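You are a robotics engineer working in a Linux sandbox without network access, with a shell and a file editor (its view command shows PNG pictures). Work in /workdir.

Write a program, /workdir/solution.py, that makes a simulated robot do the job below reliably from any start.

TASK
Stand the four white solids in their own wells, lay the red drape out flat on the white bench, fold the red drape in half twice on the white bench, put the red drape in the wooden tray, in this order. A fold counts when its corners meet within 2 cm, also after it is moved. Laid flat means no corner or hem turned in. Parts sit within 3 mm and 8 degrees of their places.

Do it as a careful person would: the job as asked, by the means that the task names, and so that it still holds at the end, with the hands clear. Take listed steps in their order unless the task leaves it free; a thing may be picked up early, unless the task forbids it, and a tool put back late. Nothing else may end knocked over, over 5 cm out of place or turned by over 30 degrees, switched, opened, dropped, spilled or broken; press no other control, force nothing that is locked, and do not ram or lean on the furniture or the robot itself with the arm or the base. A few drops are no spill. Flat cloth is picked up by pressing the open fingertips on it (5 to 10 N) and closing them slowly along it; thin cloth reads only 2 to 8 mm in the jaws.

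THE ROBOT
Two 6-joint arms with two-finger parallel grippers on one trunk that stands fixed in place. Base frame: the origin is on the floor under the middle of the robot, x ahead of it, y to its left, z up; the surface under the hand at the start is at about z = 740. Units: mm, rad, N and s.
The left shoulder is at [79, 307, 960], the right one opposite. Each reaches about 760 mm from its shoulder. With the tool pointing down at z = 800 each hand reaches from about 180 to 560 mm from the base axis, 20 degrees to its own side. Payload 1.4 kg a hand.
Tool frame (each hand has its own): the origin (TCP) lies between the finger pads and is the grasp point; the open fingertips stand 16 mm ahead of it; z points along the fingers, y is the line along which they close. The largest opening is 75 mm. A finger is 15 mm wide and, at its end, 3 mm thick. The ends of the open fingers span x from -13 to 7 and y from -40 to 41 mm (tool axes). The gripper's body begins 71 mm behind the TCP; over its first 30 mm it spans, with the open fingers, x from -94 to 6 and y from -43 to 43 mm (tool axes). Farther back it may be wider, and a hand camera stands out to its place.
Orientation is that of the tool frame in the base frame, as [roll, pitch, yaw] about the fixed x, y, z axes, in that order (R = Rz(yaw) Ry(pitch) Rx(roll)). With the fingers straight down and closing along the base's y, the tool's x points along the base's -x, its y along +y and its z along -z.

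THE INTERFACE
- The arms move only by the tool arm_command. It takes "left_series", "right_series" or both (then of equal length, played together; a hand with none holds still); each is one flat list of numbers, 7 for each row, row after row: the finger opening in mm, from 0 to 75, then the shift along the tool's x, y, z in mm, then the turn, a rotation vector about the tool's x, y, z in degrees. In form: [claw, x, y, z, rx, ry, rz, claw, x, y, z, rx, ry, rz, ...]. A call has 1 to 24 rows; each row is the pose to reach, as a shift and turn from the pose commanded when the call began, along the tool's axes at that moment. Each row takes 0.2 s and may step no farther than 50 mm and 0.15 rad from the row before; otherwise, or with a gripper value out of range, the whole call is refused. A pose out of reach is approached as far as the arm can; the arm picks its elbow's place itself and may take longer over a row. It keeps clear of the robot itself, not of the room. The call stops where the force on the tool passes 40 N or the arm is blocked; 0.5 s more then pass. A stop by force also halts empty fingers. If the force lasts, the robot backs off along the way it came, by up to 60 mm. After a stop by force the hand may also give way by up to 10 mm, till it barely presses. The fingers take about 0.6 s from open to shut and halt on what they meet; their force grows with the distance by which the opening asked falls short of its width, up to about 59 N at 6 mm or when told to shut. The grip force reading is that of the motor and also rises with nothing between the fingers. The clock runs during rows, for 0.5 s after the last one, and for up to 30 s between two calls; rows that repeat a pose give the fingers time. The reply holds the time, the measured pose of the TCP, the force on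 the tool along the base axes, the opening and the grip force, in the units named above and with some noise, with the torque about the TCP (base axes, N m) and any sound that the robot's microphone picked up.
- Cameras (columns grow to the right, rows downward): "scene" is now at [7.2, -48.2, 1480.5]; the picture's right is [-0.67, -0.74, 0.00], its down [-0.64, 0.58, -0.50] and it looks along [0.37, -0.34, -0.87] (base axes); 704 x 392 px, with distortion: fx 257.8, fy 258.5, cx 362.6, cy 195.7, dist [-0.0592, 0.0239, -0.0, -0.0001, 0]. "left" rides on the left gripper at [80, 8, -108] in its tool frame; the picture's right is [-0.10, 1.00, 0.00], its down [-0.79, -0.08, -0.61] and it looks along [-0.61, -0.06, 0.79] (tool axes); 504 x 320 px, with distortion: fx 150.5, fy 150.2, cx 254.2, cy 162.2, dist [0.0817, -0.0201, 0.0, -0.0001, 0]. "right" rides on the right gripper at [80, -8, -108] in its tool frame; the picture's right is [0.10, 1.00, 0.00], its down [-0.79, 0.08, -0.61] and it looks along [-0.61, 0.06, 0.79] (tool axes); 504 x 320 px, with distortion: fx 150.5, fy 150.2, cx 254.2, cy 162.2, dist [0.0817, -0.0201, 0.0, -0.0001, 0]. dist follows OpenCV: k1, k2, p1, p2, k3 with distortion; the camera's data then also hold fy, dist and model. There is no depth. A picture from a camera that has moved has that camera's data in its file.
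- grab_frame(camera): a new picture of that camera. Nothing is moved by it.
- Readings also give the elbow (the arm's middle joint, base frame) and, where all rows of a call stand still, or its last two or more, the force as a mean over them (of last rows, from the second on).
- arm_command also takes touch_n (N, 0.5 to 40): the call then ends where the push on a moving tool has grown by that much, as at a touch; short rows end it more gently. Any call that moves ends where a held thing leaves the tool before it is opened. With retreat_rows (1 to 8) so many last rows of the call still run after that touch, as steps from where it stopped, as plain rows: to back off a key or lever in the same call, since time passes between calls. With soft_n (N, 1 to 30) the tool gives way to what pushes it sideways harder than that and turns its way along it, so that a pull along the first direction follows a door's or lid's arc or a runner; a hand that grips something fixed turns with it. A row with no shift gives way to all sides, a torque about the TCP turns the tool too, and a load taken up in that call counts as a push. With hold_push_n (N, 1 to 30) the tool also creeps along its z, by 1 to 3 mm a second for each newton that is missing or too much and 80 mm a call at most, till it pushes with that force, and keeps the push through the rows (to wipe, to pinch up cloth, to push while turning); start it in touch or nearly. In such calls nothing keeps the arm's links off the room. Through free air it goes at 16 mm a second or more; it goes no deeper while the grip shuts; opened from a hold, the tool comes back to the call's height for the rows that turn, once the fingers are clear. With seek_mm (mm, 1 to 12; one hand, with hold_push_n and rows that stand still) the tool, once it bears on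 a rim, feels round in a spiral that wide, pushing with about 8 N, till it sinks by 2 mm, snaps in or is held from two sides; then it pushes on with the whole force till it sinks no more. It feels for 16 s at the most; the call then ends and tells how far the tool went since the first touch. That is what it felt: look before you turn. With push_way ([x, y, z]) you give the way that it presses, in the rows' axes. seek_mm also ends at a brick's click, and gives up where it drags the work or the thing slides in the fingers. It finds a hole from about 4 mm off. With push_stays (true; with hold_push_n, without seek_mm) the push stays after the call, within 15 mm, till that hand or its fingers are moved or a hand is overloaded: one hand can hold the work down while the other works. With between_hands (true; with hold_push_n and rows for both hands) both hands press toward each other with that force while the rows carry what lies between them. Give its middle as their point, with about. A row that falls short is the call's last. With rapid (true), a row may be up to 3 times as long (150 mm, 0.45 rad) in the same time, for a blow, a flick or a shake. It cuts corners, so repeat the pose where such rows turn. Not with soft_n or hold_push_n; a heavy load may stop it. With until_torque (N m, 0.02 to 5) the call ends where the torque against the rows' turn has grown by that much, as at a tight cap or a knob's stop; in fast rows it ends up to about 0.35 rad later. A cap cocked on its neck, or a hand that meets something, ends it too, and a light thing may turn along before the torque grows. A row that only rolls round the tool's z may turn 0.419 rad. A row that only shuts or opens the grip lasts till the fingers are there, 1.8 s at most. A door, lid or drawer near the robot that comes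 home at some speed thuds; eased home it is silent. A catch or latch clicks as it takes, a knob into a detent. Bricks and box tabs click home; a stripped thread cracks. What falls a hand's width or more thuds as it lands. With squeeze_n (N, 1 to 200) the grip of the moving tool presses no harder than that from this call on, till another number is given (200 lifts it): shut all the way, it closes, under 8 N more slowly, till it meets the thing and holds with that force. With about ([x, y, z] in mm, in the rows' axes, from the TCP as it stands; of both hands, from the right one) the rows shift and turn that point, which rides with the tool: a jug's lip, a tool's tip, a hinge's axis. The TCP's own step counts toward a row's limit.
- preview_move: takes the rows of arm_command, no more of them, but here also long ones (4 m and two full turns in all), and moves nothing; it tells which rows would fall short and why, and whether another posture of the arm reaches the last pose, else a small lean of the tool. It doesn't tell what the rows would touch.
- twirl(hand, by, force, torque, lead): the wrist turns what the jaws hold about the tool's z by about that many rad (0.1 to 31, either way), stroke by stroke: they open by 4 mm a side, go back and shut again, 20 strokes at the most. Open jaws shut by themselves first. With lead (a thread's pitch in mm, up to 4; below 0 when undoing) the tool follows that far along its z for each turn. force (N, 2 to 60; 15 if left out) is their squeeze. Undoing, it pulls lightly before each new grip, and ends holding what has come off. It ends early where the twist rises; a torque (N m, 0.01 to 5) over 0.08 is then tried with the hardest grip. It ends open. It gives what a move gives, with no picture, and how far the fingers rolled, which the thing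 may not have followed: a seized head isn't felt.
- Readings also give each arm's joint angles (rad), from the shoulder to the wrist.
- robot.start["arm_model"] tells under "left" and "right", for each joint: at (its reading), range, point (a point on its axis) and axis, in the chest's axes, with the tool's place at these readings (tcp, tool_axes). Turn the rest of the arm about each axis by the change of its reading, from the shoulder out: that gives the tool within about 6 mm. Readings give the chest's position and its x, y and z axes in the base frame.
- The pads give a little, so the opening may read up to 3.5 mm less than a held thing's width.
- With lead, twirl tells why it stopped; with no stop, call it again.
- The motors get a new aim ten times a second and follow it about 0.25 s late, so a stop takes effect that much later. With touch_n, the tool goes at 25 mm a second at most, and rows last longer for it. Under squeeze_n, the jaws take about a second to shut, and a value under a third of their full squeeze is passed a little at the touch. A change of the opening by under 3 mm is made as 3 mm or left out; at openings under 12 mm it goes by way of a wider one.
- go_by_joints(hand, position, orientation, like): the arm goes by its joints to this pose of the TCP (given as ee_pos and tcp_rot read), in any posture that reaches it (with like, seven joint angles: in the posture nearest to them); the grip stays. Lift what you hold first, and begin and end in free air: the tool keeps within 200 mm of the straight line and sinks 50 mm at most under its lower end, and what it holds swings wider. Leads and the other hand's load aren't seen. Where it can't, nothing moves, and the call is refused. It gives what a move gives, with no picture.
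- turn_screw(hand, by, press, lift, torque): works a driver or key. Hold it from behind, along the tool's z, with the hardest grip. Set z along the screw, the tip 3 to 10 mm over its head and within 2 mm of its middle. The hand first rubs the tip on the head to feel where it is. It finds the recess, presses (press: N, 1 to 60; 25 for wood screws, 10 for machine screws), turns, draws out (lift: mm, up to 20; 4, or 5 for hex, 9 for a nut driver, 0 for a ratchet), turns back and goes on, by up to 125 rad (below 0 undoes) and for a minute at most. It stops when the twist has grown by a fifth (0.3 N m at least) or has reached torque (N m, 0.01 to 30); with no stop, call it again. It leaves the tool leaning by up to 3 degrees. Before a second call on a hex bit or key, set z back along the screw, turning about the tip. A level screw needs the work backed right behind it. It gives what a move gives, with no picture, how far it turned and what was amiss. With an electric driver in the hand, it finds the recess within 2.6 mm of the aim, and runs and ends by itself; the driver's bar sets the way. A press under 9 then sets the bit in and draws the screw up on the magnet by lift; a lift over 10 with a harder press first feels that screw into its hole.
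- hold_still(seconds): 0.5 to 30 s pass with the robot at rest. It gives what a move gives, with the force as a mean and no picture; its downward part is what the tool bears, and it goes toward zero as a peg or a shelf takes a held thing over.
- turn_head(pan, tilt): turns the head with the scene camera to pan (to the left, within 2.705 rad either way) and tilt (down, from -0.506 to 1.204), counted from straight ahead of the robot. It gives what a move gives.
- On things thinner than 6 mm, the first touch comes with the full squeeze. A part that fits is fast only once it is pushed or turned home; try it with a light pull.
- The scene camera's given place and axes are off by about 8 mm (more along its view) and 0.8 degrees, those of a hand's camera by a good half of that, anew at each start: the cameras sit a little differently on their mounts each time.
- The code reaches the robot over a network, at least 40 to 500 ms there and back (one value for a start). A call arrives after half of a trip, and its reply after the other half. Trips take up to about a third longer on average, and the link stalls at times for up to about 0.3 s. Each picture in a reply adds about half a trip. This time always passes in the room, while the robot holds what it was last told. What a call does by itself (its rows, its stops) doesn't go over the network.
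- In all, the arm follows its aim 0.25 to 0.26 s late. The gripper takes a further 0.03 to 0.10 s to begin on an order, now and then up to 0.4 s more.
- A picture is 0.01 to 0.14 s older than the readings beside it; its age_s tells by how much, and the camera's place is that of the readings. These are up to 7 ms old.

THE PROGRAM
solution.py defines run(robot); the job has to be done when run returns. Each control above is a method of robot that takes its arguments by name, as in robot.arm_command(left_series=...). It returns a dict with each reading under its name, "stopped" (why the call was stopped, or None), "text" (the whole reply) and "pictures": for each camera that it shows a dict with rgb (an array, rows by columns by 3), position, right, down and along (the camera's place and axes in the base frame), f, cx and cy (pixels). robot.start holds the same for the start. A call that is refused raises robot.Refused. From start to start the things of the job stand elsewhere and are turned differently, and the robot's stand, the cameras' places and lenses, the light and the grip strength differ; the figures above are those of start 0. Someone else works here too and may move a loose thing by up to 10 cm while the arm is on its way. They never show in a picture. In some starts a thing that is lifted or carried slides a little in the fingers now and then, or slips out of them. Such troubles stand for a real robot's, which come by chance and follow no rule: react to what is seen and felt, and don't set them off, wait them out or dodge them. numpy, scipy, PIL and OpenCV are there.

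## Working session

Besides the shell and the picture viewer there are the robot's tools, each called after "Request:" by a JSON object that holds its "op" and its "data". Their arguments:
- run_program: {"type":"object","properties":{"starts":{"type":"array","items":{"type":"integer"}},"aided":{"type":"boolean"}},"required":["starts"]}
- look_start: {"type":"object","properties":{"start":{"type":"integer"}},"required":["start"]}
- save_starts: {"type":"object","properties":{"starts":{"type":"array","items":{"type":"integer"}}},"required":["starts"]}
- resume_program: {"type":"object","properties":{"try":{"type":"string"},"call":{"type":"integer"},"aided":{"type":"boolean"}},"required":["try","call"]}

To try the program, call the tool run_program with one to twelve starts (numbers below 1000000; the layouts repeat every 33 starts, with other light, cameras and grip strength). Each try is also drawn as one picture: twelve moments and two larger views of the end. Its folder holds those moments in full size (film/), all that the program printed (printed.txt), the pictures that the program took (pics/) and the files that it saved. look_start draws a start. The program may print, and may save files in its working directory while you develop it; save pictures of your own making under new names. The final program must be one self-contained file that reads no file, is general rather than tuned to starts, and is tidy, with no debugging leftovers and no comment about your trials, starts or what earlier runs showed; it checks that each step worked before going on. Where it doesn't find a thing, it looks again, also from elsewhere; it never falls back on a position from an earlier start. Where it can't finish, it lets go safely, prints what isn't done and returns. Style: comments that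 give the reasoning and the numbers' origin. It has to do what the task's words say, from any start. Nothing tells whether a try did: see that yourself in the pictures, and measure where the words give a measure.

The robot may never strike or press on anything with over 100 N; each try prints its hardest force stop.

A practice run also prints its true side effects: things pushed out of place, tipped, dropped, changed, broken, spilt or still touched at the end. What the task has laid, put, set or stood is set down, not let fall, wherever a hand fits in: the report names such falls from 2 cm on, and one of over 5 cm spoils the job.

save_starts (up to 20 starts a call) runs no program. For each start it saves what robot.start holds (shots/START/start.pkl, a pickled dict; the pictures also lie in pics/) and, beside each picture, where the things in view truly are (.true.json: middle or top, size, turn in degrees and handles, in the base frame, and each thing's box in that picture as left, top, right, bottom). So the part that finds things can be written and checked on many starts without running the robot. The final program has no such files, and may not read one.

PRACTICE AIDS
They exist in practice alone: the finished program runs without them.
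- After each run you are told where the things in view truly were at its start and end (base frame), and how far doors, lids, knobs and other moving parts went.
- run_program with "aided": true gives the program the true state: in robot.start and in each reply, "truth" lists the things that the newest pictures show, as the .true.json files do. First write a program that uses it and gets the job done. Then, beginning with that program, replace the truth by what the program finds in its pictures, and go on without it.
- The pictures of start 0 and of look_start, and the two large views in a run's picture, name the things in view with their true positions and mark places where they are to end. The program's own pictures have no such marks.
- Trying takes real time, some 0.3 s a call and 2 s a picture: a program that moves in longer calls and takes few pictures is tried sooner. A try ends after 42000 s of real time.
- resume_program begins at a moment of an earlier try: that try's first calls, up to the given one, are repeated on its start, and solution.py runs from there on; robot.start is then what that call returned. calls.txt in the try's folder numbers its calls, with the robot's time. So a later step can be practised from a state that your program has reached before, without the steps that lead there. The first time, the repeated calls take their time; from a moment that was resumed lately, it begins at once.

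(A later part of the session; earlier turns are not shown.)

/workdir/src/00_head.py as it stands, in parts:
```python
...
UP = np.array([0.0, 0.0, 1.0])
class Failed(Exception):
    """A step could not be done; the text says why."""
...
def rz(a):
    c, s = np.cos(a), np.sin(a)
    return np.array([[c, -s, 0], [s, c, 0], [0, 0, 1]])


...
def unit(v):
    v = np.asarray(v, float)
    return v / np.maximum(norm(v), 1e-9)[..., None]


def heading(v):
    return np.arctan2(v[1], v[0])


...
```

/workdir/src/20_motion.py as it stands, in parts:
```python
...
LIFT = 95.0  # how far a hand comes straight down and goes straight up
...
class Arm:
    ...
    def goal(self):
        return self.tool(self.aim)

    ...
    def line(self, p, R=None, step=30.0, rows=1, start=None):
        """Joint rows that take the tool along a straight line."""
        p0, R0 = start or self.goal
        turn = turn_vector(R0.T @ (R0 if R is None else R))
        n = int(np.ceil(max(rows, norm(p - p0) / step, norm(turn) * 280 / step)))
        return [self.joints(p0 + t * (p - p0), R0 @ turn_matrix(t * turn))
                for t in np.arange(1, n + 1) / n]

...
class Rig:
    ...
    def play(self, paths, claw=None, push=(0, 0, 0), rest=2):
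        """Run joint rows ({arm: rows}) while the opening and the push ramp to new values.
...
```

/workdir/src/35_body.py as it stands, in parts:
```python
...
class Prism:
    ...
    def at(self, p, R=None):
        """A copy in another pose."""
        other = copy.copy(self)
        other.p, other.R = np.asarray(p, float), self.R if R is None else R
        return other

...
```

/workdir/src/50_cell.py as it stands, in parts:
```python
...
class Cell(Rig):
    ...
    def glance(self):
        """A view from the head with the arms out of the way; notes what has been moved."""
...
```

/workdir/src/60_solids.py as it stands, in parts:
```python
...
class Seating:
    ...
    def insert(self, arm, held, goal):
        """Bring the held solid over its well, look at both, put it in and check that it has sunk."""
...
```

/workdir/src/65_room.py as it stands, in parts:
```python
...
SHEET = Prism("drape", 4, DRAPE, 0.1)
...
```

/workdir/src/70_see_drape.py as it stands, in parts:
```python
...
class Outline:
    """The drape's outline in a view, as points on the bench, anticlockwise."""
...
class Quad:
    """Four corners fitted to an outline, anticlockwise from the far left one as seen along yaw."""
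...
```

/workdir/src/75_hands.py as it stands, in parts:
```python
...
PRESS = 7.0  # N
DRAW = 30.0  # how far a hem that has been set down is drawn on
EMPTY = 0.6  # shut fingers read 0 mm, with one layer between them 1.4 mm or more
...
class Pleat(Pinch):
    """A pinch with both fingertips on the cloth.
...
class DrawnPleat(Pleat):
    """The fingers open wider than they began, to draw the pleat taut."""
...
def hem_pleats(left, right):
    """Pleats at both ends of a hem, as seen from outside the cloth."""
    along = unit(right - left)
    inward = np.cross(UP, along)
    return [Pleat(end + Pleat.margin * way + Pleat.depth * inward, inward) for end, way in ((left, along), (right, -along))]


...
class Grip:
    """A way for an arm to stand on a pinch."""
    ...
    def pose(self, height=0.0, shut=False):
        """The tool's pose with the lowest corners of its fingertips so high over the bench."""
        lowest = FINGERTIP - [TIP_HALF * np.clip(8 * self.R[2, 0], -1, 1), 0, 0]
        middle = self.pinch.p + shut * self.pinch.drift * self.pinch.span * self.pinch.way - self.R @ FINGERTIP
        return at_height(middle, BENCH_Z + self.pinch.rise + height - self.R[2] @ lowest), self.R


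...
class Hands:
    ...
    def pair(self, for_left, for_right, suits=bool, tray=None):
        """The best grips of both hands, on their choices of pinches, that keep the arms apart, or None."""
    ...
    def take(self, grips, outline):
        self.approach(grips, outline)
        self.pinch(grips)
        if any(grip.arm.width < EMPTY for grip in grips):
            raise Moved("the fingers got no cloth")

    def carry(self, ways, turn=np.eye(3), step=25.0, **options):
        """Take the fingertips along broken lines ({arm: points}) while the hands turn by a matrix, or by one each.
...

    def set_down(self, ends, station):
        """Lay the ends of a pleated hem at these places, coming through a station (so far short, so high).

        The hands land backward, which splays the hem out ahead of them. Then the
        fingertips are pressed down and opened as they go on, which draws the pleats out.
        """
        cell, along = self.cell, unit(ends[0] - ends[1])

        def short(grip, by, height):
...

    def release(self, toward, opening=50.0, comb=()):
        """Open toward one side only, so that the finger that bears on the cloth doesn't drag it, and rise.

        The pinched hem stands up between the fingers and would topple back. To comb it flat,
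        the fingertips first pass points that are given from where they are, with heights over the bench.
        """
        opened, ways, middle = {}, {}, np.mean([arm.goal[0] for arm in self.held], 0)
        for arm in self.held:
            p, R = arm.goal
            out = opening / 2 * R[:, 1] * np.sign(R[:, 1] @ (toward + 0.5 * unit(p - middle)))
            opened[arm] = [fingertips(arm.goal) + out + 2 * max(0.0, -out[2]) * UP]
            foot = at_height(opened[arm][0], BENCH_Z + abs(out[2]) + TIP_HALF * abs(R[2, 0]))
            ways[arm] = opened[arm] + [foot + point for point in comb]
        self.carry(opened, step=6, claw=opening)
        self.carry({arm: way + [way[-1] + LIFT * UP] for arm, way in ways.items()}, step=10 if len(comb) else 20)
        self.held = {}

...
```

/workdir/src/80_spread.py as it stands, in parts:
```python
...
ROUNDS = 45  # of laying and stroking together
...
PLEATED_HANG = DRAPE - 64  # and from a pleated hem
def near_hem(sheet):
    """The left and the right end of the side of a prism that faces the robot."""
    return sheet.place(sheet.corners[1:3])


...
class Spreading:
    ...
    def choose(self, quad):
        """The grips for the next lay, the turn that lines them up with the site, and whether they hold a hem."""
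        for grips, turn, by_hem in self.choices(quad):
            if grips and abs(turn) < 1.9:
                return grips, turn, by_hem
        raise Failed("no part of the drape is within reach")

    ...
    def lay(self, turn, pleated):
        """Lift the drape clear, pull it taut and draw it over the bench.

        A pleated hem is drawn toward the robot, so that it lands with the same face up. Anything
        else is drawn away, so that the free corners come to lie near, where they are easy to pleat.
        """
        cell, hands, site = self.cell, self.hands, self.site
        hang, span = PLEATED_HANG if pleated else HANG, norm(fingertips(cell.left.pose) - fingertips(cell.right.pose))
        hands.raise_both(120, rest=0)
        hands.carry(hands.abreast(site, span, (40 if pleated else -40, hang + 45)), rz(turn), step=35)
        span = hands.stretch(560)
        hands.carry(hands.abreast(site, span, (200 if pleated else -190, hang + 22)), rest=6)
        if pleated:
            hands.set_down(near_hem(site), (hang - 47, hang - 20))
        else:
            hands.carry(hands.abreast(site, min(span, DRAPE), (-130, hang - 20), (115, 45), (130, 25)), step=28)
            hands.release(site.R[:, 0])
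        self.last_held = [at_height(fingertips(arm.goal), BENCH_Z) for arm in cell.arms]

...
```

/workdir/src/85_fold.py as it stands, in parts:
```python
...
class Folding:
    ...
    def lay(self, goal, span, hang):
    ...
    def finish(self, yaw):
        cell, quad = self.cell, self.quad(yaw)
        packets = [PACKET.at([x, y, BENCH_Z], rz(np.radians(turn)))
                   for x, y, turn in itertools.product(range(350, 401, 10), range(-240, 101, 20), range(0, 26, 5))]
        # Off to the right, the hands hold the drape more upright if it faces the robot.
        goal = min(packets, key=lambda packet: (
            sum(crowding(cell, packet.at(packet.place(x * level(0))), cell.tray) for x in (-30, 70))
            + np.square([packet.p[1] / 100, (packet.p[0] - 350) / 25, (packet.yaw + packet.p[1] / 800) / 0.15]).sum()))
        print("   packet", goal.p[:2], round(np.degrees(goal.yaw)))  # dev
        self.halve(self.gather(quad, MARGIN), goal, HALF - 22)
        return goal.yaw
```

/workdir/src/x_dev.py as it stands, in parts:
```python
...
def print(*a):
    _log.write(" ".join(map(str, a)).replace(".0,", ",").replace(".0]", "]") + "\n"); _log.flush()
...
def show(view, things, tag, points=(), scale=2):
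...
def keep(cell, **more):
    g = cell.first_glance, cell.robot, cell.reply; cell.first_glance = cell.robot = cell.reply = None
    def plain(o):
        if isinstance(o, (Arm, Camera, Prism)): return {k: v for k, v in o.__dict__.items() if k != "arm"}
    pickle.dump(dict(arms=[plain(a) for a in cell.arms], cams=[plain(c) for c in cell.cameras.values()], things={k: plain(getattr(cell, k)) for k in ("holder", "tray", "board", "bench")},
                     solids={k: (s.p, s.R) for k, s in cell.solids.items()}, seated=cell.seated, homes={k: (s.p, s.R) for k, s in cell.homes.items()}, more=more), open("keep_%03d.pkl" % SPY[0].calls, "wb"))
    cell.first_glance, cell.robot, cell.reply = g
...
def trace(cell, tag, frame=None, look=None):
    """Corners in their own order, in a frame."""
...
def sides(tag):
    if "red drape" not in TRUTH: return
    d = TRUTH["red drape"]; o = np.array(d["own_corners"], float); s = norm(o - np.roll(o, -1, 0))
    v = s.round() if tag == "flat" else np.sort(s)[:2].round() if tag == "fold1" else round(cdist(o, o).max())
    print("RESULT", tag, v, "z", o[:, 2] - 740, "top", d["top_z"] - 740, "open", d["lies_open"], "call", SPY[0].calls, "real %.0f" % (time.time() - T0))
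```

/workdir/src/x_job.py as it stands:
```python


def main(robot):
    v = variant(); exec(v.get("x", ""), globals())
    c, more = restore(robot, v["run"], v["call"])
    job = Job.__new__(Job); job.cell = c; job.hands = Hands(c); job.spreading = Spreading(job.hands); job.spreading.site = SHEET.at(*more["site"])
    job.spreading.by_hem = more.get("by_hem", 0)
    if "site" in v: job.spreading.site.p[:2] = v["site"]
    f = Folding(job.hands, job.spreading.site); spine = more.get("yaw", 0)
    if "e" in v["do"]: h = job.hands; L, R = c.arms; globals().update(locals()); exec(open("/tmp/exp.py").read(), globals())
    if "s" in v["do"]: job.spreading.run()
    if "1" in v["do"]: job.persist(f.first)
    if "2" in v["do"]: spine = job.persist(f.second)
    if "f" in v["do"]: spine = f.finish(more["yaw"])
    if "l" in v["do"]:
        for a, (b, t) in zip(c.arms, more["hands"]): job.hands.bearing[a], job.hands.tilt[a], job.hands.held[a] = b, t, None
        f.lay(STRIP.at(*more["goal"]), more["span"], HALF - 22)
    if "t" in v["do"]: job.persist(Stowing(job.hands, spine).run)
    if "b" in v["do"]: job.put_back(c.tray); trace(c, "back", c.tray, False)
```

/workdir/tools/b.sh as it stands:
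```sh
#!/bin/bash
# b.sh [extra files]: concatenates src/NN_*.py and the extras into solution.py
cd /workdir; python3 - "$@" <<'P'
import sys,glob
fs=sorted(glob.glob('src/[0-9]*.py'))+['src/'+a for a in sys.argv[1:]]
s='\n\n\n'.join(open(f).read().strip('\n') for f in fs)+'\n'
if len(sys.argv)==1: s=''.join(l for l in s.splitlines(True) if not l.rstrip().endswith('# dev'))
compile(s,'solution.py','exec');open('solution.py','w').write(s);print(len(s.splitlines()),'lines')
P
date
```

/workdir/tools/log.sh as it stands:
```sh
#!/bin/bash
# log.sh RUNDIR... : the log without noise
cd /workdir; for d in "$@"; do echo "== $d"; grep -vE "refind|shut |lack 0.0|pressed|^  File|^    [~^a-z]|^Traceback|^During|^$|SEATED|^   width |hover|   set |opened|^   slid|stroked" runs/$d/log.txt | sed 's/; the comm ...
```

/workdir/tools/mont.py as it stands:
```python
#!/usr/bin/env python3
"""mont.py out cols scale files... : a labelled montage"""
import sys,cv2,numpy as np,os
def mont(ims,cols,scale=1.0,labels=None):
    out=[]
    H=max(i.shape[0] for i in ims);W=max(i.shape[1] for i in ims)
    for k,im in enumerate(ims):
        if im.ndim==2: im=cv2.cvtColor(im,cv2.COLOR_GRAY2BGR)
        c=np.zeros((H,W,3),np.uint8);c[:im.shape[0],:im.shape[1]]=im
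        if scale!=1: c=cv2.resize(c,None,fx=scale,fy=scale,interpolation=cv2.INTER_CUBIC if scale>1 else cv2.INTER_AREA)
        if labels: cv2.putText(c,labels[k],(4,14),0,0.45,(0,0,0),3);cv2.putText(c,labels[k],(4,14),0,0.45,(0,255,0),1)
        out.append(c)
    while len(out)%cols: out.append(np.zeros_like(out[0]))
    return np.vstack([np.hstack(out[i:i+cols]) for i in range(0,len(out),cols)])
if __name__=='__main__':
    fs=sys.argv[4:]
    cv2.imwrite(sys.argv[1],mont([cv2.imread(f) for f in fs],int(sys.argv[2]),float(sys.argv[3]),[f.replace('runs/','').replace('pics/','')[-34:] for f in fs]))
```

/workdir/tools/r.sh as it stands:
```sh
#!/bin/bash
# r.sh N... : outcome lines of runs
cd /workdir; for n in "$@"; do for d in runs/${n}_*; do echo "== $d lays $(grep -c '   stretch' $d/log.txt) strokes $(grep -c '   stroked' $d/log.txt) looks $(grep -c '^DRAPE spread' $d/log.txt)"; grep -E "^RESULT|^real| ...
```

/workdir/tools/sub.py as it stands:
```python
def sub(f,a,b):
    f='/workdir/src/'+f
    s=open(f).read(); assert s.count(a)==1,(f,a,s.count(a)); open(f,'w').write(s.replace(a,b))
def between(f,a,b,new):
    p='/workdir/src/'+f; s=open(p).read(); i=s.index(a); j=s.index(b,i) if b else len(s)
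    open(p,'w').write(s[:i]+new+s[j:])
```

```bash
cd /workdir
ls tools; cat src/70_see_drape.py; ls runs/131_start1/*.jpg | xargs -n1 basename | tr '\n' ' '
```

```text
b.sh
body.py
cells.py
check_sites.py
crop.py
dm.py
known.pkl
lib.py
log.sh
map_turn.py
mont.py
near.py
pl.py
plot.py
r.sh
sites.pkl
sub.py
sum.sh
t.sh
tipview.py
top.py
tx.py
txt.py
zoom.py
# ---------------------------------------------------------- seeing the drape

CLOTH_Z = BENCH_Z + 1.5
OUTLINE_STEP = 2.0
ZOOM = 3  # outlines are traced in a picture enlarged so many times


def cloth_mask(view):
    """The drape in the enlarged picture, cut where its colour is half blended with the ground's."""
    # This mix of the colours is near zero for white, grey, wood and blue alike.
    redness = view.colour @ np.float32([1, -2, 1])
    core = cv2.morphologyEx(np.uint8(view.red & (redness > 0.05)), cv2.MORPH_OPEN, disc(1))
    share = redness / np.maximum(cv2.dilate(cv2.blur(redness, (3, 3)), disc(2)), 0.05)
    share = np.maximum(share * cv2.dilate(core, disc(2)), cv2.erode(core, disc(1)))
    return np.uint8(cv2.resize(share, None, fx=ZOOM, fy=ZOOM, interpolation=cv2.INTER_LINEAR) > 0.5)


def fit_line(points):
    """A point on the best line, its direction from the first point on, and the scatter about it."""
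    middle = points.mean(0)
    _, spread, axes = np.linalg.svd(points - middle, full_matrices=False)
    return middle, axes[0] * np.sign(axes[0] @ (points[-1] - points[0])), spread[1] / len(points) ** 0.5


def crossing(one, other):
    """Where two fitted lines meet."""
    return one[0] + one[1] * np.linalg.lstsq(np.array([one[1], -other[1]]).T, other[0] - one[0], rcond=None)[0][0]


class Tip:
    """A place where an outline juts out, with the two edges that lead away from it."""

    def __init__(self, outline, index):
        self.index = index
        runs = [outline.run(index, way * DRAPE) for way in (1, -1)]
        # The picture's blur rounds off the first few millimetres.
        lines = [fit_line(run[3:22]) for run in runs]
        _, self.hems, scatters = zip(*lines)
        self.angle = np.arccos(np.clip(np.dot(*self.hems), -1, 1))
        self.bluntness = norm(crossing(*lines) - runs[0][0])
        self.p = crossing(*lines) if self.bluntness < 7 else runs[0][0]
        self.scatter = max(scatters)
        self.lengths = [self.smooth_length(run) for run in runs]
        inside = self.p + np.mgrid[8:41:4, 8:41:4].reshape(2, -1).T @ np.array(self.hems)
        self.roughness = np.log(sample(outline.view.grey, outline.view.project(inside)) + 0.02).std()
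        doubts = [(self.angle - np.pi / 2) / 0.2, self.bluntness / 10, self.scatter / 1.0, self.roughness / 0.1,
                  60 / sum(self.lengths)]
        self.cornerness = 1 / (1 + np.square(doubts).sum() ** 2)

    @staticmethod
    def smooth_length(run):
        """How far an edge goes on without a kink."""
        ways = unit(run[10:] - run[3:-7])
        kinks = np.append((ways[7:] * ways[:-7]).sum(1) < np.cos(0.4), True)
        return (kinks.argmax() + 12) * OUTLINE_STEP


class Outline:
    """The drape's outline in a view, as points on the bench, anticlockwise."""

    def __init__(self, view):
        self.view = view
        contours = cv2.findContours(cloth_mask(view), cv2.RETR_EXTERNAL, cv2.CHAIN_APPROX_NONE)[0]
        contour = max(contours, key=cv2.contourArea, default=())
        if len(contour) < 60 * ZOOM:
            raise Failed("the drape is not to be seen")
        points = view.on_plane((contour[:, 0] + 0.5) / ZOOM - 0.5, CLOTH_Z)
        points = np.clip(np.mean([np.roll(points, k, 0) for k in range(-2, 3)], 0), -1200, 1200)
        area = cv2.contourArea(np.float32(points[:, :2]), oriented=True)
        points, self.area = points[::1 if area > 0 else -1], abs(area)
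        way = np.cumsum(norm(points - np.roll(points, 1, 0)))
        stops = np.arange(0, way[-1], OUTLINE_STEP)
        self.points = np.array([np.interp(stops, way, k, period=way[-1]) for k in points.T]).T

    def run(self, index, length):
        """The points from index on for so many mm, clockwise if that is below zero."""
        steps = np.sign(length) * np.arange(abs(length) / OUTLINE_STEP)
        return self.points[(index + steps.astype(int)) % len(self.points)]

    def tips(self):
        ahead, behind = (unit(np.roll(self.points, k, 0) - self.points) for k in (-9, 9))
        turn = np.arctan2(np.cross(ahead, behind)[:, 2], -(ahead * behind).sum(1))
        sharpest = turn >= np.max([np.roll(turn, k) for k in range(-9, 10)], 0)
        seen = sample(cv2.erode(self.view.open, disc(2)), self.view.project(self.points)) > 0
        return [Tip(self, i) for i in np.flatnonzero(sharpest & seen & (turn > 0.45))]

    def end(self, way):
        """The tip that lies farthest that way."""
        return Tip(self, (self.points @ way).argmax())

    def lack(self, place):
        """How far a place lies outside the outline."""
        return -cv2.pointPolygonTest(np.float32(self.points[:, :2]), tuple(place[:2]), True)

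    def agreement(self, view, place):
        """How well another view agrees on the cloth round a place: its overlap over the union."""
        spots = at_height(place, CLOTH_Z) + np.mgrid[-90:91:6, -90:91:6, 0:1].reshape(3, -1).T
        (was_red, was_bare), (is_red, is_bare) = (sample(np.dstack([v.red & v.open, v.bench]), v.project(spots)).T
                                                  for v in (self.view, view))
        overlap = (was_red & is_red).sum() + 1
        return overlap / (overlap + (was_red & is_bare | was_bare & is_red).sum())

    def bare(self, frame):
        """The points that have the bench beside them, not a hand, and the outward normals there, in a frame."""
        out = np.cross(unit(np.roll(self.points, -4, 0) - np.roll(self.points, 4, 0)), UP)
        bare = sample(self.view.bench, self.view.project(self.points + 10 * out)) > 0
        return (self.points[bare] - frame.p) @ frame.R, out[bare] @ frame.R

    def find_end(self, guess, width):
        """The frame in the middle of a straight end of the drape, x pointing away from the cloth.

        Hands may hide the corners, so it is fitted to the end's edge and to the side edges next to it.
        """
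        frame = guess
        for reach in (75, 25, 10):
            (x, y, _), (ahead, aside, _) = (table.T for table in self.bare(frame))
            on_end = (ahead > 0.85) & (abs(x) < reach) & (abs(y) < width / 2 + reach)
            if on_end.sum() < width / 4 / OUTLINE_STEP:
                raise Failed("the end of the drape does not lie where it should")
            slope, shift = siegelslopes(x[on_end], y[on_end])
            near = abs(x - shift - slope * y + 50) < 40
            offsets = [(y + slope * (x - shift - slope * y) - side * width / 2)[near & (side * aside > 0.85)]
                       for side in (1, -1)]
            offsets = [np.median(o[abs(o) < reach]) for o in offsets if (abs(o) < reach).sum() > 5]
            if not offsets:
                raise Failed("the sides of the drape are hidden")
            middle = np.mean(offsets)
            frame = frame.at(frame.place(np.array([shift + slope * middle, middle, 0])), frame.R @ rz(-np.arctan(slope)))
        return frame


class Quad:
    """Four corners fitted to an outline, anticlockwise from the far left one as seen along yaw."""

    def __init__(self, outline, yaw):
        self.outline = outline
        box = cv2.boxPoints(cv2.minAreaRect(np.float32(outline.points[:, :2])))
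        ways = sorted(box - box.mean(0), key=lambda way: (heading(way) - yaw) % (2 * np.pi))
        # Each corner is the point that lies farthest out between the box's two sides there.
        ends = [(outline.points[:, :2] @ (unit(way - ways[i - 1]) + unit(way - ways[i - 3]))).argmax()
                for i, way in enumerate(ways)]
        runs = [outline.run(a, max(30, (b - a) % len(outline.points)) * OUTLINE_STEP)
                for a, b in zip(ends, np.roll(ends, -1))]
        # The sides' ends are left out, so that a corner that is turned in is found where it belongs.
        self.corners = np.array([crossing(*(fit_line(run[len(run) // 9:len(run) * 2 // 5])
                                            for run in (runs[i - 1][::-1], runs[i]))) for i in range(4)])
        sides = np.roll(self.corners, -1, 0) - self.corners
        self.p, self.lengths, self.out = self.corners.mean(0), norm(sides), np.cross(unit(sides), UP)
        self.middles = self.corners + sides / 2
        self.blunt = np.array([outline.lack(corner) for corner in self.corners])
        self.waves = np.array([abs((run[len(run) // 9:-len(run) // 9] - corner) @ out).max()
                               for run, corner, out in zip(runs, self.corners, self.out)])
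        print("   quad", self.p[:2], "len", self.lengths, "blunt", self.blunt, "waves", self.waves, "area %.3f" % (outline.area / DRAPE ** 2))  # dev
dbg_052_spread.jpg dbg_078_spread.jpg dbg_102_spread.jpg dbg_131_spread.jpg dbg_148_spread.jpg dbg_164_spread.jpg dbg_189_spread.jpg 
```

```bash
cd /workdir && tools/log.sh 131_start2 | tail -32
```

```text
RESULT flat [384 391 389 390] z [1 3 1 8] top 10 open 0.98 call 204 real 1699
 quad [434 222] len [384 393 382 391] blunt [5 6 -1 3] waves [4 3 6 2] area 0.975
T before x -198,186,189,-200 y 188,192,-200,-202 z 1,3,1,8 top 10 
 ag 1.00 left [473 399] [85 0] 0.41 MiddlePleat
 ag 1.00 right [444 40] [85 15] 0.41 MiddlePleat
 misses [6 2]
 misses [-0 2]
 stretch 408 378
T hang x 145,169,155,140 y 193,193,-194,-197 z 25,31,24,23 top 218 tip 152,191,205 w1 tip 149,-188,205 w2 
 quad [396 202] len [192 399 196 390] blunt [4 5 3 4 ] waves [2 1 2 2] area 0.491
T folded x 61,65,71,73 y 195,194,-195,-194 z 1,4,2,1 top 13 
RESULT fold1 [2 5] z [1 4 2 1] top 13 open 0 call 236 real 2009
 quad [396 202] len [192 398 196 390] blunt [2 3 3 4] waves [2 0 2 2] area 0.491
 turned [420 162] 10
 ag 0.99 left [406 326] [0 0] 0.45 Dab
 ag 1.00 right [387 77] [45 15] 0.43 Dab
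 quad [421 165] len [398 193 386 194] blunt [0 2 2 3] waves [2 2 1 4] area 0.493
 packet [350 100] 0
T before x 190,189,-195,-196 y -95,-100,-97,-99 z 1,4,2,1 top 9 tip -368,420,225 w0 tip -601,-520,224 w0 
 ag 1.00 left [426 249] [-76 10] 0.41 MiddlePleat
 ag 0.99 right [463 99] [-76 -20] 0.34 MiddlePleat
 misses [6 0]
 misses [-0 0]
 stretch 179 162
T hang x 155,173,142,148 y -94,-92,-94,-93 z 15,19,18,13 top 218 tip 150,78,202 w3 tip 148,-83,204 w2 WORST 31
 lack 0.21 [array([188.2, 181.3, 766]), array([189.1, 14.5, 766])] [-20 98 -3 -25 81 39]
Laying the drape out again: the hands cannot carry the drape that way.
Giving this up: the drape did not come out right in any attempt.
<run_path>.Failed: the drape did not come out right in any attempt
Not done: fold the drape twice; put the drape in the tray.
DONE 2 calls 284
real 2541
```

```bash
cd /workdir && cat tools/top.py tools/dm.py tools/sum.sh | head -60
```

```text
"""top.py cols px half files: rectified views from above round the drape (x up, y left), true corners as dots"""
import sys
exec(open('/workdir/tools/lib.py').read())
cols,px,half=map(int,sys.argv[1:4]); ims=[]
for f in sys.argv[4:]:
    v,_,_,T=load_dbg(f[:-4]+'.pkl'); o=np.array(T['red drape']['own_corners'],float) if 'red drape' in T else None
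    P=Outline(v).points; c=(P.max(0)+P.min(0))/2
    g=np.linspace(half,-half,px); G=np.dstack([*np.meshgrid(g,g,indexing='ij'),np.zeros((px,px))])+c
    im=np.uint8(np.clip(sample(v.colour,v.project(G))[...,::-1],0,1.15)**.8*225).copy()
    for i,p in enumerate(o if o is not None else []): cv2.circle(im,tuple(int(x) for x in ((c-p)[[1,0]]/half+1)*px/2),2,[(0,255,0),(255,0,0),(0,255,255),(255,255,0)][i],-1)
    cv2.putText(im,f.split('start')[1].replace('dbg_','')[:-4],(3,12),0,.4,(0,90,0)); ims.append(im)
ims+=[np.zeros_like(ims[0])]*(-len(ims)%cols)
cv2.imwrite('/workdir/v/a.png',np.vstack([np.hstack(ims[i:i+cols]) for i in range(0,len(ims),cols)]))
#!/usr/bin/env python3
"""dm.py cols scale files: montage of dbg jpgs, hand views cut round the fingers, scene views round the red"""
import sys,cv2,numpy as np
from mont import mont
ims=[]
for f in sys.argv[3:]:
    im=cv2.imread(f)
    if im.shape[1]<1100: ims.append(im[60:460,254:754]); continue
    i=im.astype(int); m=cv2.morphologyEx(np.uint8(i[...,2]-2*i[...,1]+i[...,0]>45),cv2.MORPH_OPEN,np.ones((7,7)))
    ys,xs=np.nonzero(m); cx,cy=((xs.min()+xs.max())//2,(ys.min()+ys.max())//2) if len(xs) else (700,400)
    cx=np.clip(cx,250,im.shape[1]-250); cy=np.clip(cy,200,im.shape[0]-200); ims.append(im[cy-200:cy+200,cx-250:cx+250])
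cv2.imwrite('/workdir/v/a.png',mont(ims,int(sys.argv[1]),float(sys.argv[2]),[f.split('start')[-1].replace('dbg_','')[:-4] for f in sys.argv[3:]]))
#!/bin/bash
# sum.sh RUN: the main events of each start
cd /workdir; for d in runs/$1_start*; do echo "== $d"; grep -E "^[A-Z][a-z]|SEATED|GAPS|DONE|Error|Failed:|^shift|^real" $d/log.txt | grep -vE "^Traceback|^During" | sed 's/ hand out of reach, approached as far as the arm can: row [0-9]* (row [0-9]*//; s/stopped in row [0-9]* //; s/the force on the tool passed its limit at//; s/(the readings.*//; s/; the commanded.*//; s/  */ /g; s/Taking the drape anew/anew/' | cut -c1-${2:-130} | uniq | head -${3:-40}; grep -E "DRAPE spread|^GAPS1" $d/log.txt | sed 's/.*open \([0-9.]*\).*/\1/; s/^GAPS1.*/|/' | tr '\n' ' '; echo; done
```

```bash
cd /workdir && python3 tools/top.py 7 260 290 runs/131_start{1,2,3,6,20,0}/dbg_*spread.jpg | tail -1; for s in 1 2 3 6 20 0; do echo == $s; grep -E "^DRAPE|agreement|stroked|anew" runs/131_start$s/log.txt | sed 's/DRAPE spread.*open \([0-9.]*\) top.*call \([0-9]*\).*/\n\2:\1/; s/ *agreement [0-9.]* \([lr]\)[a-z]* \[[^]]*\] \(\[[^]]*\]\) [-0-9.]* /\1\2/; s/ *stroked.*/STROKE/; s/\. */ /g; s/Taking the drape anew: \(.\{20\}\).*/\1/' | tr '\n' ' ' | sed 's/  */ /g; s/\[ /[/g; s/ \]/]/g'; echo; done
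```

```text
== 1
 52:0 23 l[68 -5]Pinch r[157 -5]Pinch 78:0 44 l[-61 5]Pinch r[120 15]Pinch 102:0 5 l[-77 10]Pinch r[102 15]Pinch 131:0 69 l[4 0]Dab r[4 0]Dab STROKE 148:0 69 l[1 0]Dab r[1 0]Dab STROKE 164:0 7 l[93 0]Pleat r[93 0]Pleat 189:0 8 l[83 0]MiddlePleat r[83 0]MiddlePleat 
== 2
 55:0 25 l[88 0]ShortPleat r[106 20]Pinch 83:0 61 l[-10 0]Dab r[170 -10]Dab STROKE 100:0 65 l[84 0]Pleat r[84 15]Pleat 133:0 84 l[84 0]MiddlePleat r[84 0]MiddlePleat 156:0 51 l[85 0]Pinch r[76 15]Pinch 179:0 59 l[92 0]Pleat r[92 5]Pleat 204:0 98 l[85 0]MiddlePleat r[85 15]MiddlePleat l[0 0]Dab r[45 15]Dab l[-76 10]MiddlePleat r[-76 -20]MiddlePleat 
== 3
 44:0 25 l[-90 10]Pinch r[101 10]Pinch 73:0 62 l[-66 0]Pinch r[103 0]Pinch 96:0 56 l[9 25]Pinch r[46 25]Pinch 121:0 67 l[-75 0]Pinch r[94 5]Pinch 143:0 73 l[0 -5]Dab r[0 -5]Dab STROKE 159:0 75 l[-1 -5]Dab r[-1 -5]Dab STROKE 175:0 74 l[89 0]MiddlePleat r[89 0]MiddlePleat a finger has landed 
== 6
 63:0 22 l[-93 0]ShortPleat r[-3 25]Pinch 94:0 32 l[-77 5]ShortPleat r[71 25]Pinch 126:0 42 l[-45 5]ShortPleat r[-22 30]Pinch 149:0 72 l[-16 0]Dab r[-16 0]Dab STROKE 166:0 72 l[-16 0]Dab r[-16 -5]Dab STROKE 180:0 73 l[78 0]Pleat r[78 0]Pleat 204:0 84 l[85 0]MiddlePleat r[85 0]MiddlePleat 
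== 20
 76:0 23 l[35 0]Pinch r[85 0]Pinch 105:0 66 l[58 -15]Dab r[13 0]Dab STROKE 122:0 66 l[43 -20]Dab r[13 0]Dab STROKE 138:0 67 l[-80 10]Pleat r[-80 0]Pleat 163:0 87 l[12 -20]Dab r[-3 -30]Dab STROKE 180:0 89 l[-90 0]MiddlePleat r[-90 0]MiddlePleat 202:0 56 l[-18 25]Dab r[-3 0]Dab STROKE 
== 0
 66:0 23 l[-132 10]ShortPleat r[-28 -30]Pinch left hand out of rea 86:0 22 l[5 30]ShortPleat r[83 20]Pinch 120:0 61 l[-7 35]Pinch r[42 0]ShortPleat 143:0 77 l[-92 10]Pleat r[-92 0]Pleat 168:0 89 l[-95 15]MiddlePleat r[-95 0]MiddlePleat 190:0 46 l[-37 35]Dab r[8 0]Dab STROKE 206:0 46 l[-84 30]Pleat r[-84 0]Pleat 
```

View /workdir/v/a.png

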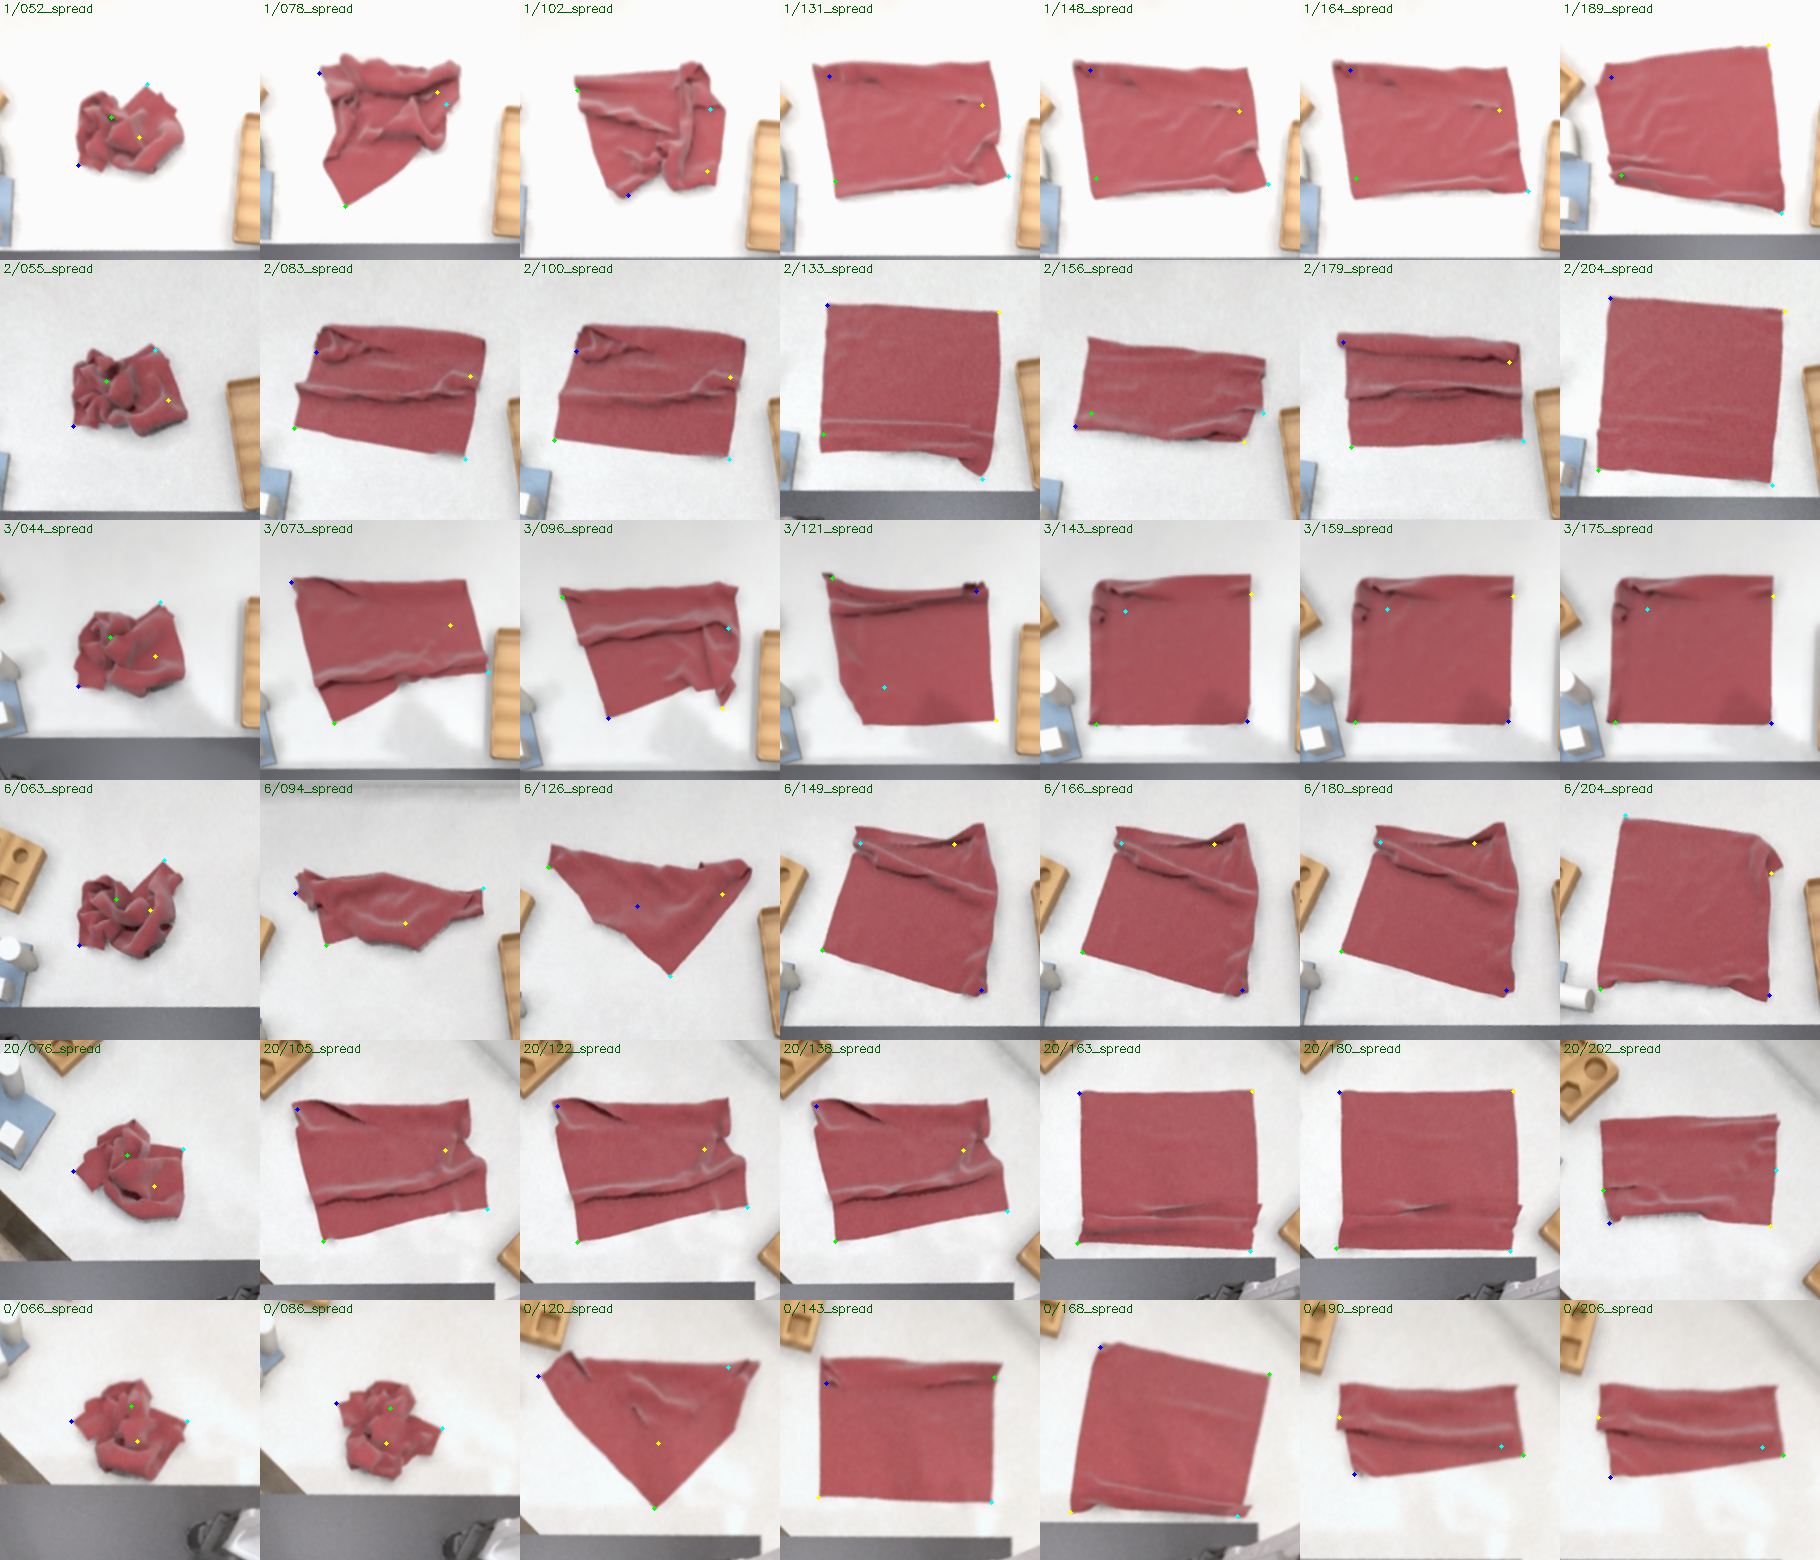

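```bash
cd /workdir && python3 tools/top.py 3 560 240 runs/131_start2/dbg_133*jpg runs/131_start20/dbg_163*jpg runs/131_start0/dbg_168*jpg runs/131_start6/dbg_204*jpg runs/131_start1/dbg_189*jpg runs/131_start2/dbg_204*jpg | tail -0; for s in 2 20 0 6 1; do echo == $s; grep -E -A14 "Pleat$" runs/131_start$s/log.txt | grep -B3 -A1 -E "^   set " | grep -E "widths|stretch|set|opened" | cut -c1-100; done
```

```text
== 2
   stretch 408 388
   set [ 2.   1.9 -0.8] [1.6 3.8 6.3] [0. 0.]
   opened [ 3.1 -1.1 -0.1] [ 5.3 -1.7  4.2]
   stretch 403 378
   set [-0.8  1.  -0.9] [0.8 3.2 4.1] [0. 0.]
   opened [ 1.2  0.4 -0.3] [ 7.2 -2.5  3.9]
== 20
   stretch 389 363
   set [ 3.2 -2.9  1.1] [-0.5 -0.1 -1.1] [0. 0.]
   opened [6.1 0.9 0.2] [ 0.9 -1.1 -0.8]
== 0
   stretch 382 362
   set [ 5.2 -0.8  5.1] [-3.4  2.2 -0.8] [0. 0.]
   opened [9.9 3.3 4.9] [-1.1  3.  -0.6]
   widths [8.5, 2.2] call 218
   stretch 378 359
   set [2.8 2.  3.3] [-4.   3.2 -0.3] [0. 0.]
   opened [9.2 3.9 5.1] [ 1.8  1.8 -0.6]
== 6
   stretch 395 378
   set [0.8 2.2 0.2] [ 3.1  1.6 -0.4] [0. 0.]
   opened [4.1 1.6 0.9] [1.8 0.8 0.5]
== 1
   stretch 411 387
   set [0.  1.2 2.4] [2.4 4.4 3. ] [0. 0.]
   opened [26.1  8.7  5.4] [4.4 0.9 2.5]
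```

View /workdir/v/a.png

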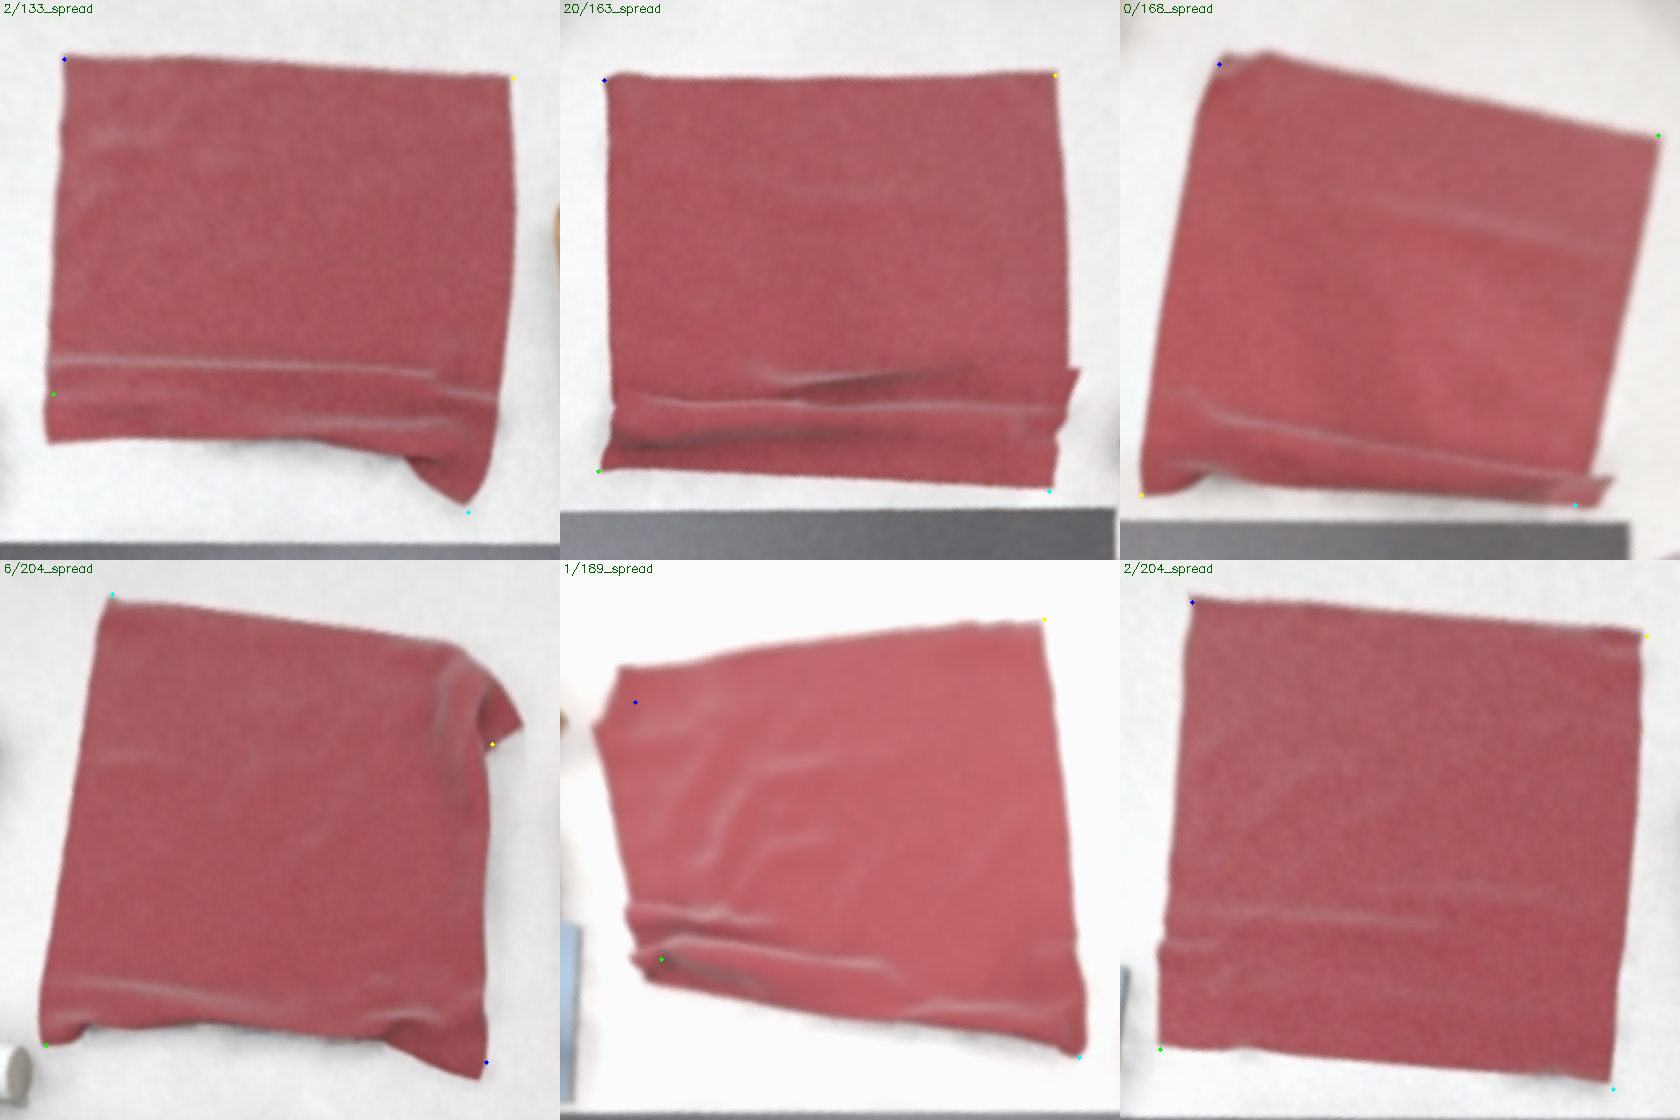

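```bash
cd /workdir
python3 - <<'E'
import sys; sys.path.insert(0,'tools')
from sub import *
sub('80_spread.py','''            hands.set_down(near_hem(site), (hang - 47, hang - 20))
''','''            keep(cell, site=(site.p, site.R), span=span, held=[(g.pinch, g.yaw, g.lean, hands.bearing[a], hands.tilt[a], hands.landed[a]) for a, g in hands.held.items()])  # dev
            hands.set_down(near_hem(site), span, (hang - 47, hang - 20))
''')
between('75_hands.py','    def set_down(self, ends, station):','    def release(','''    def set_down(self, ends, span, station):
        """Lay the ends of a pleated hem at these places, coming through a station (so far short, so high).

        The hands land backward, which splays the hem out ahead of them. Then the
        fingertips are pressed down and opened as they go on, which draws the pleats out.
        """
        cell, along = self.cell, unit(ends[0] - ends[1])

        def short(grip, by, height):
            p, R = grip.pose(height, shut=True)
            return p + by * grip.pinch.way, R

        ends = np.mean(ends, 0) + np.outer((1, -1), ((span + TAUT) / 2 + Pleat.margin) * along)
        grips = self.pair(*([DrawnPleat(pleat.inner, pleat.way)] for pleat in hem_pleats(*ends)),
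                          lambda grip: grip.facing == self.held[grip.arm].facing)
        if not grips:
            raise Failed("the hem cannot be set down there")
        frame = SHEET.at(ends.mean(0), rz(heading(along) - np.pi / 2))  # dev
        self.carry({grip.arm: [grip.pinch.inner + by * grip.pinch.way + z * UP for by, z in (station, LANDING[0])]
                    for grip in grips}, step=20, rest=0)
        for by, z in LANDING[1:]:
            if PICS: [trace(cell, "land" + a.hand, frame, a) for a in cell.arms[PICS - 1:PICS]]  # dev
            cell.play({grip.arm: grip.arm.line(*short(grip, by, z), 10, rows=2) for grip in grips}, rest=0)
        cell.play({grip.arm: grip.arm.line(*short(grip, LANDING[-1][0], 0), rows=3) for grip in grips}, push=-5 * UP)
        if PICS: [trace(cell, "set" + a.hand, frame, a) for a in cell.arms]  # dev
        print("   set", *[g.arm.pose[0] - g.arm.goal[0] for g in grips], np.degrees([g.lean for g in grips]))  # dev
        cell.play({grip.arm: grip.arm.line(grip.pose()[0], rows=12) for grip in grips}, push=-4 * UP, claw=DrawnPleat.span)
        if PICS: [trace(cell, "open" + a.hand, frame, a) for a in cell.arms]  # dev
        print("   opened", *[g.arm.pose[0] - g.arm.goal[0] for g in grips])  # dev
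        cell.play({grip.arm: grip.arm.line(grip.pose()[0] + side * APART * along, step=4)
                   for grip, side in zip(grips, (1, -1))}, push=-4 * UP)
        cell.play({grip.arm: grip.arm.line(grip.arm.goal[0] + LIFT * UP, step=15) for grip in grips}, rest=0)
        self.held = {}

''')
sub('75_hands.py','DRAW = 30.0  # how far a hem that has been set down is drawn on','TAUT, APART, PICS = 14, 12, 0\nLANDING = (18, 48), (16, 38), (30, 8)')
sub('85_fold.py','range(350, 401, 10), range(-240','range(380, 421, 10), range(-240')
sub('85_fold.py','(packet.p[0] - 350) / 25','(packet.p[0] - 380) / 25')
E
cat > /tmp/exp.py <<'E'
sp = job.spreading; site = sp.site
if "held" in more:
    for a, (pinch, yaw, lean, b, t, l) in zip(c.arms, more["held"]): h.held[a], h.bearing[a], h.tilt[a], h.landed[a] = Grip(a, Pleat(*pinch), yaw, lean), b, t, l
    h.set_down(near_hem(site), more["span"], v.get("station", (PLEATED_HANG - 47, PLEATED_HANG - 20)))
else:
    quad = Quad(Outline(c.glance()), site.yaw); grips, turn, by_hem = sp.choose(quad); sp.take(grips, quad.outline); sp.lay(turn, by_hem)
quad = Quad(Outline(c.glance()), site.yaw); show(quad.outline.view, [], "spread"); sides("flat"); keep(c, site=(site.p, site.R))
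E
sed -i 's/held=\[(g.pinch, g.yaw/held=[((g.pinch.inner, g.pinch.way), g.yaw/' src/80_spread.py
tools/b.sh x_dev.py x_job.py && cat > /tmp/variants <<'E'
run="131_start2",call=100,do="e",x="PICS=2"
E
```

```text
3154 lines
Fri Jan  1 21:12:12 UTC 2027
```

Request:
{"op": "resume_program", "data": {"try": "131_start2", "call": 100, "aided": true}}

```text
start 2: the program ran to its end; ended at 234 s after 14 calls; force stops 1, the hardest at 40 N; side effects: drape tray was pushed out of place; solids cylinder is still touched; drape is still touched; picture: runs/132_start2/film.png
truly, at the start (base frame, mm): wooden holder middle [477.0, 643.0, 752.0], turned 172.0 degrees; white cube middle [232.0, 491.0, 770.0], turned -103.0 degrees; white cylinder middle [347.0, 537.0, 780.0], turned -168.0 degrees; white six-sided prism middle [307.0, 627.0, 776.0], turned 104.0 degrees; white ball middle [220.0, 584.0, 774.0], turned -98.0 degrees; red drape middle [452.0, 211.0, 764.0], its own corners [[482.0, 237.0, 741.0], [381.0, 309.0, 741.0], [442.0, 174.0, 742.0], [541.0, 133.0, 741.0]], 22% lying open; white bench top [496.0, 240.0, 740.0], turned 90.0 degrees; drape tray top [363.0, -4.0, 745.0], turned -81.0 degrees; wooden tray middle [363.0, -4.0, 754.0], turned -81.0 degrees; parts board middle [254.0, 537.0, 747.0], turned -98.0 degrees
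truly, at the end (base frame, mm): wooden holder middle [477.0, 643.0, 752.0], turned 172.0 degrees; white cube middle [232.0, 491.0, 770.0], turned -103.0 degrees; white cylinder middle [408.0, 520.0, 775.0], turned -176.0 degrees; white six-sided prism middle [307.0, 627.0, 776.0], turned 104.0 degrees; white ball middle [220.0, 584.0, 774.0], turned -98.0 degrees; red drape middle [517.0, 222.0, 746.0], its own corners [[390.0, 445.0, 741.0], [588.0, 396.0, 747.0], [532.0, 52.0, 746.0], [357.0, 54.0, 748.0]], 65% lying open; white bench top [496.0, 240.0, 740.0], turned 90.0 degrees; parts board middle [254.0, 537.0, 747.0], turned -98.0 degrees; wooden tray middle [348.0, -189.0, 754.0], turned -81.0 degrees
```

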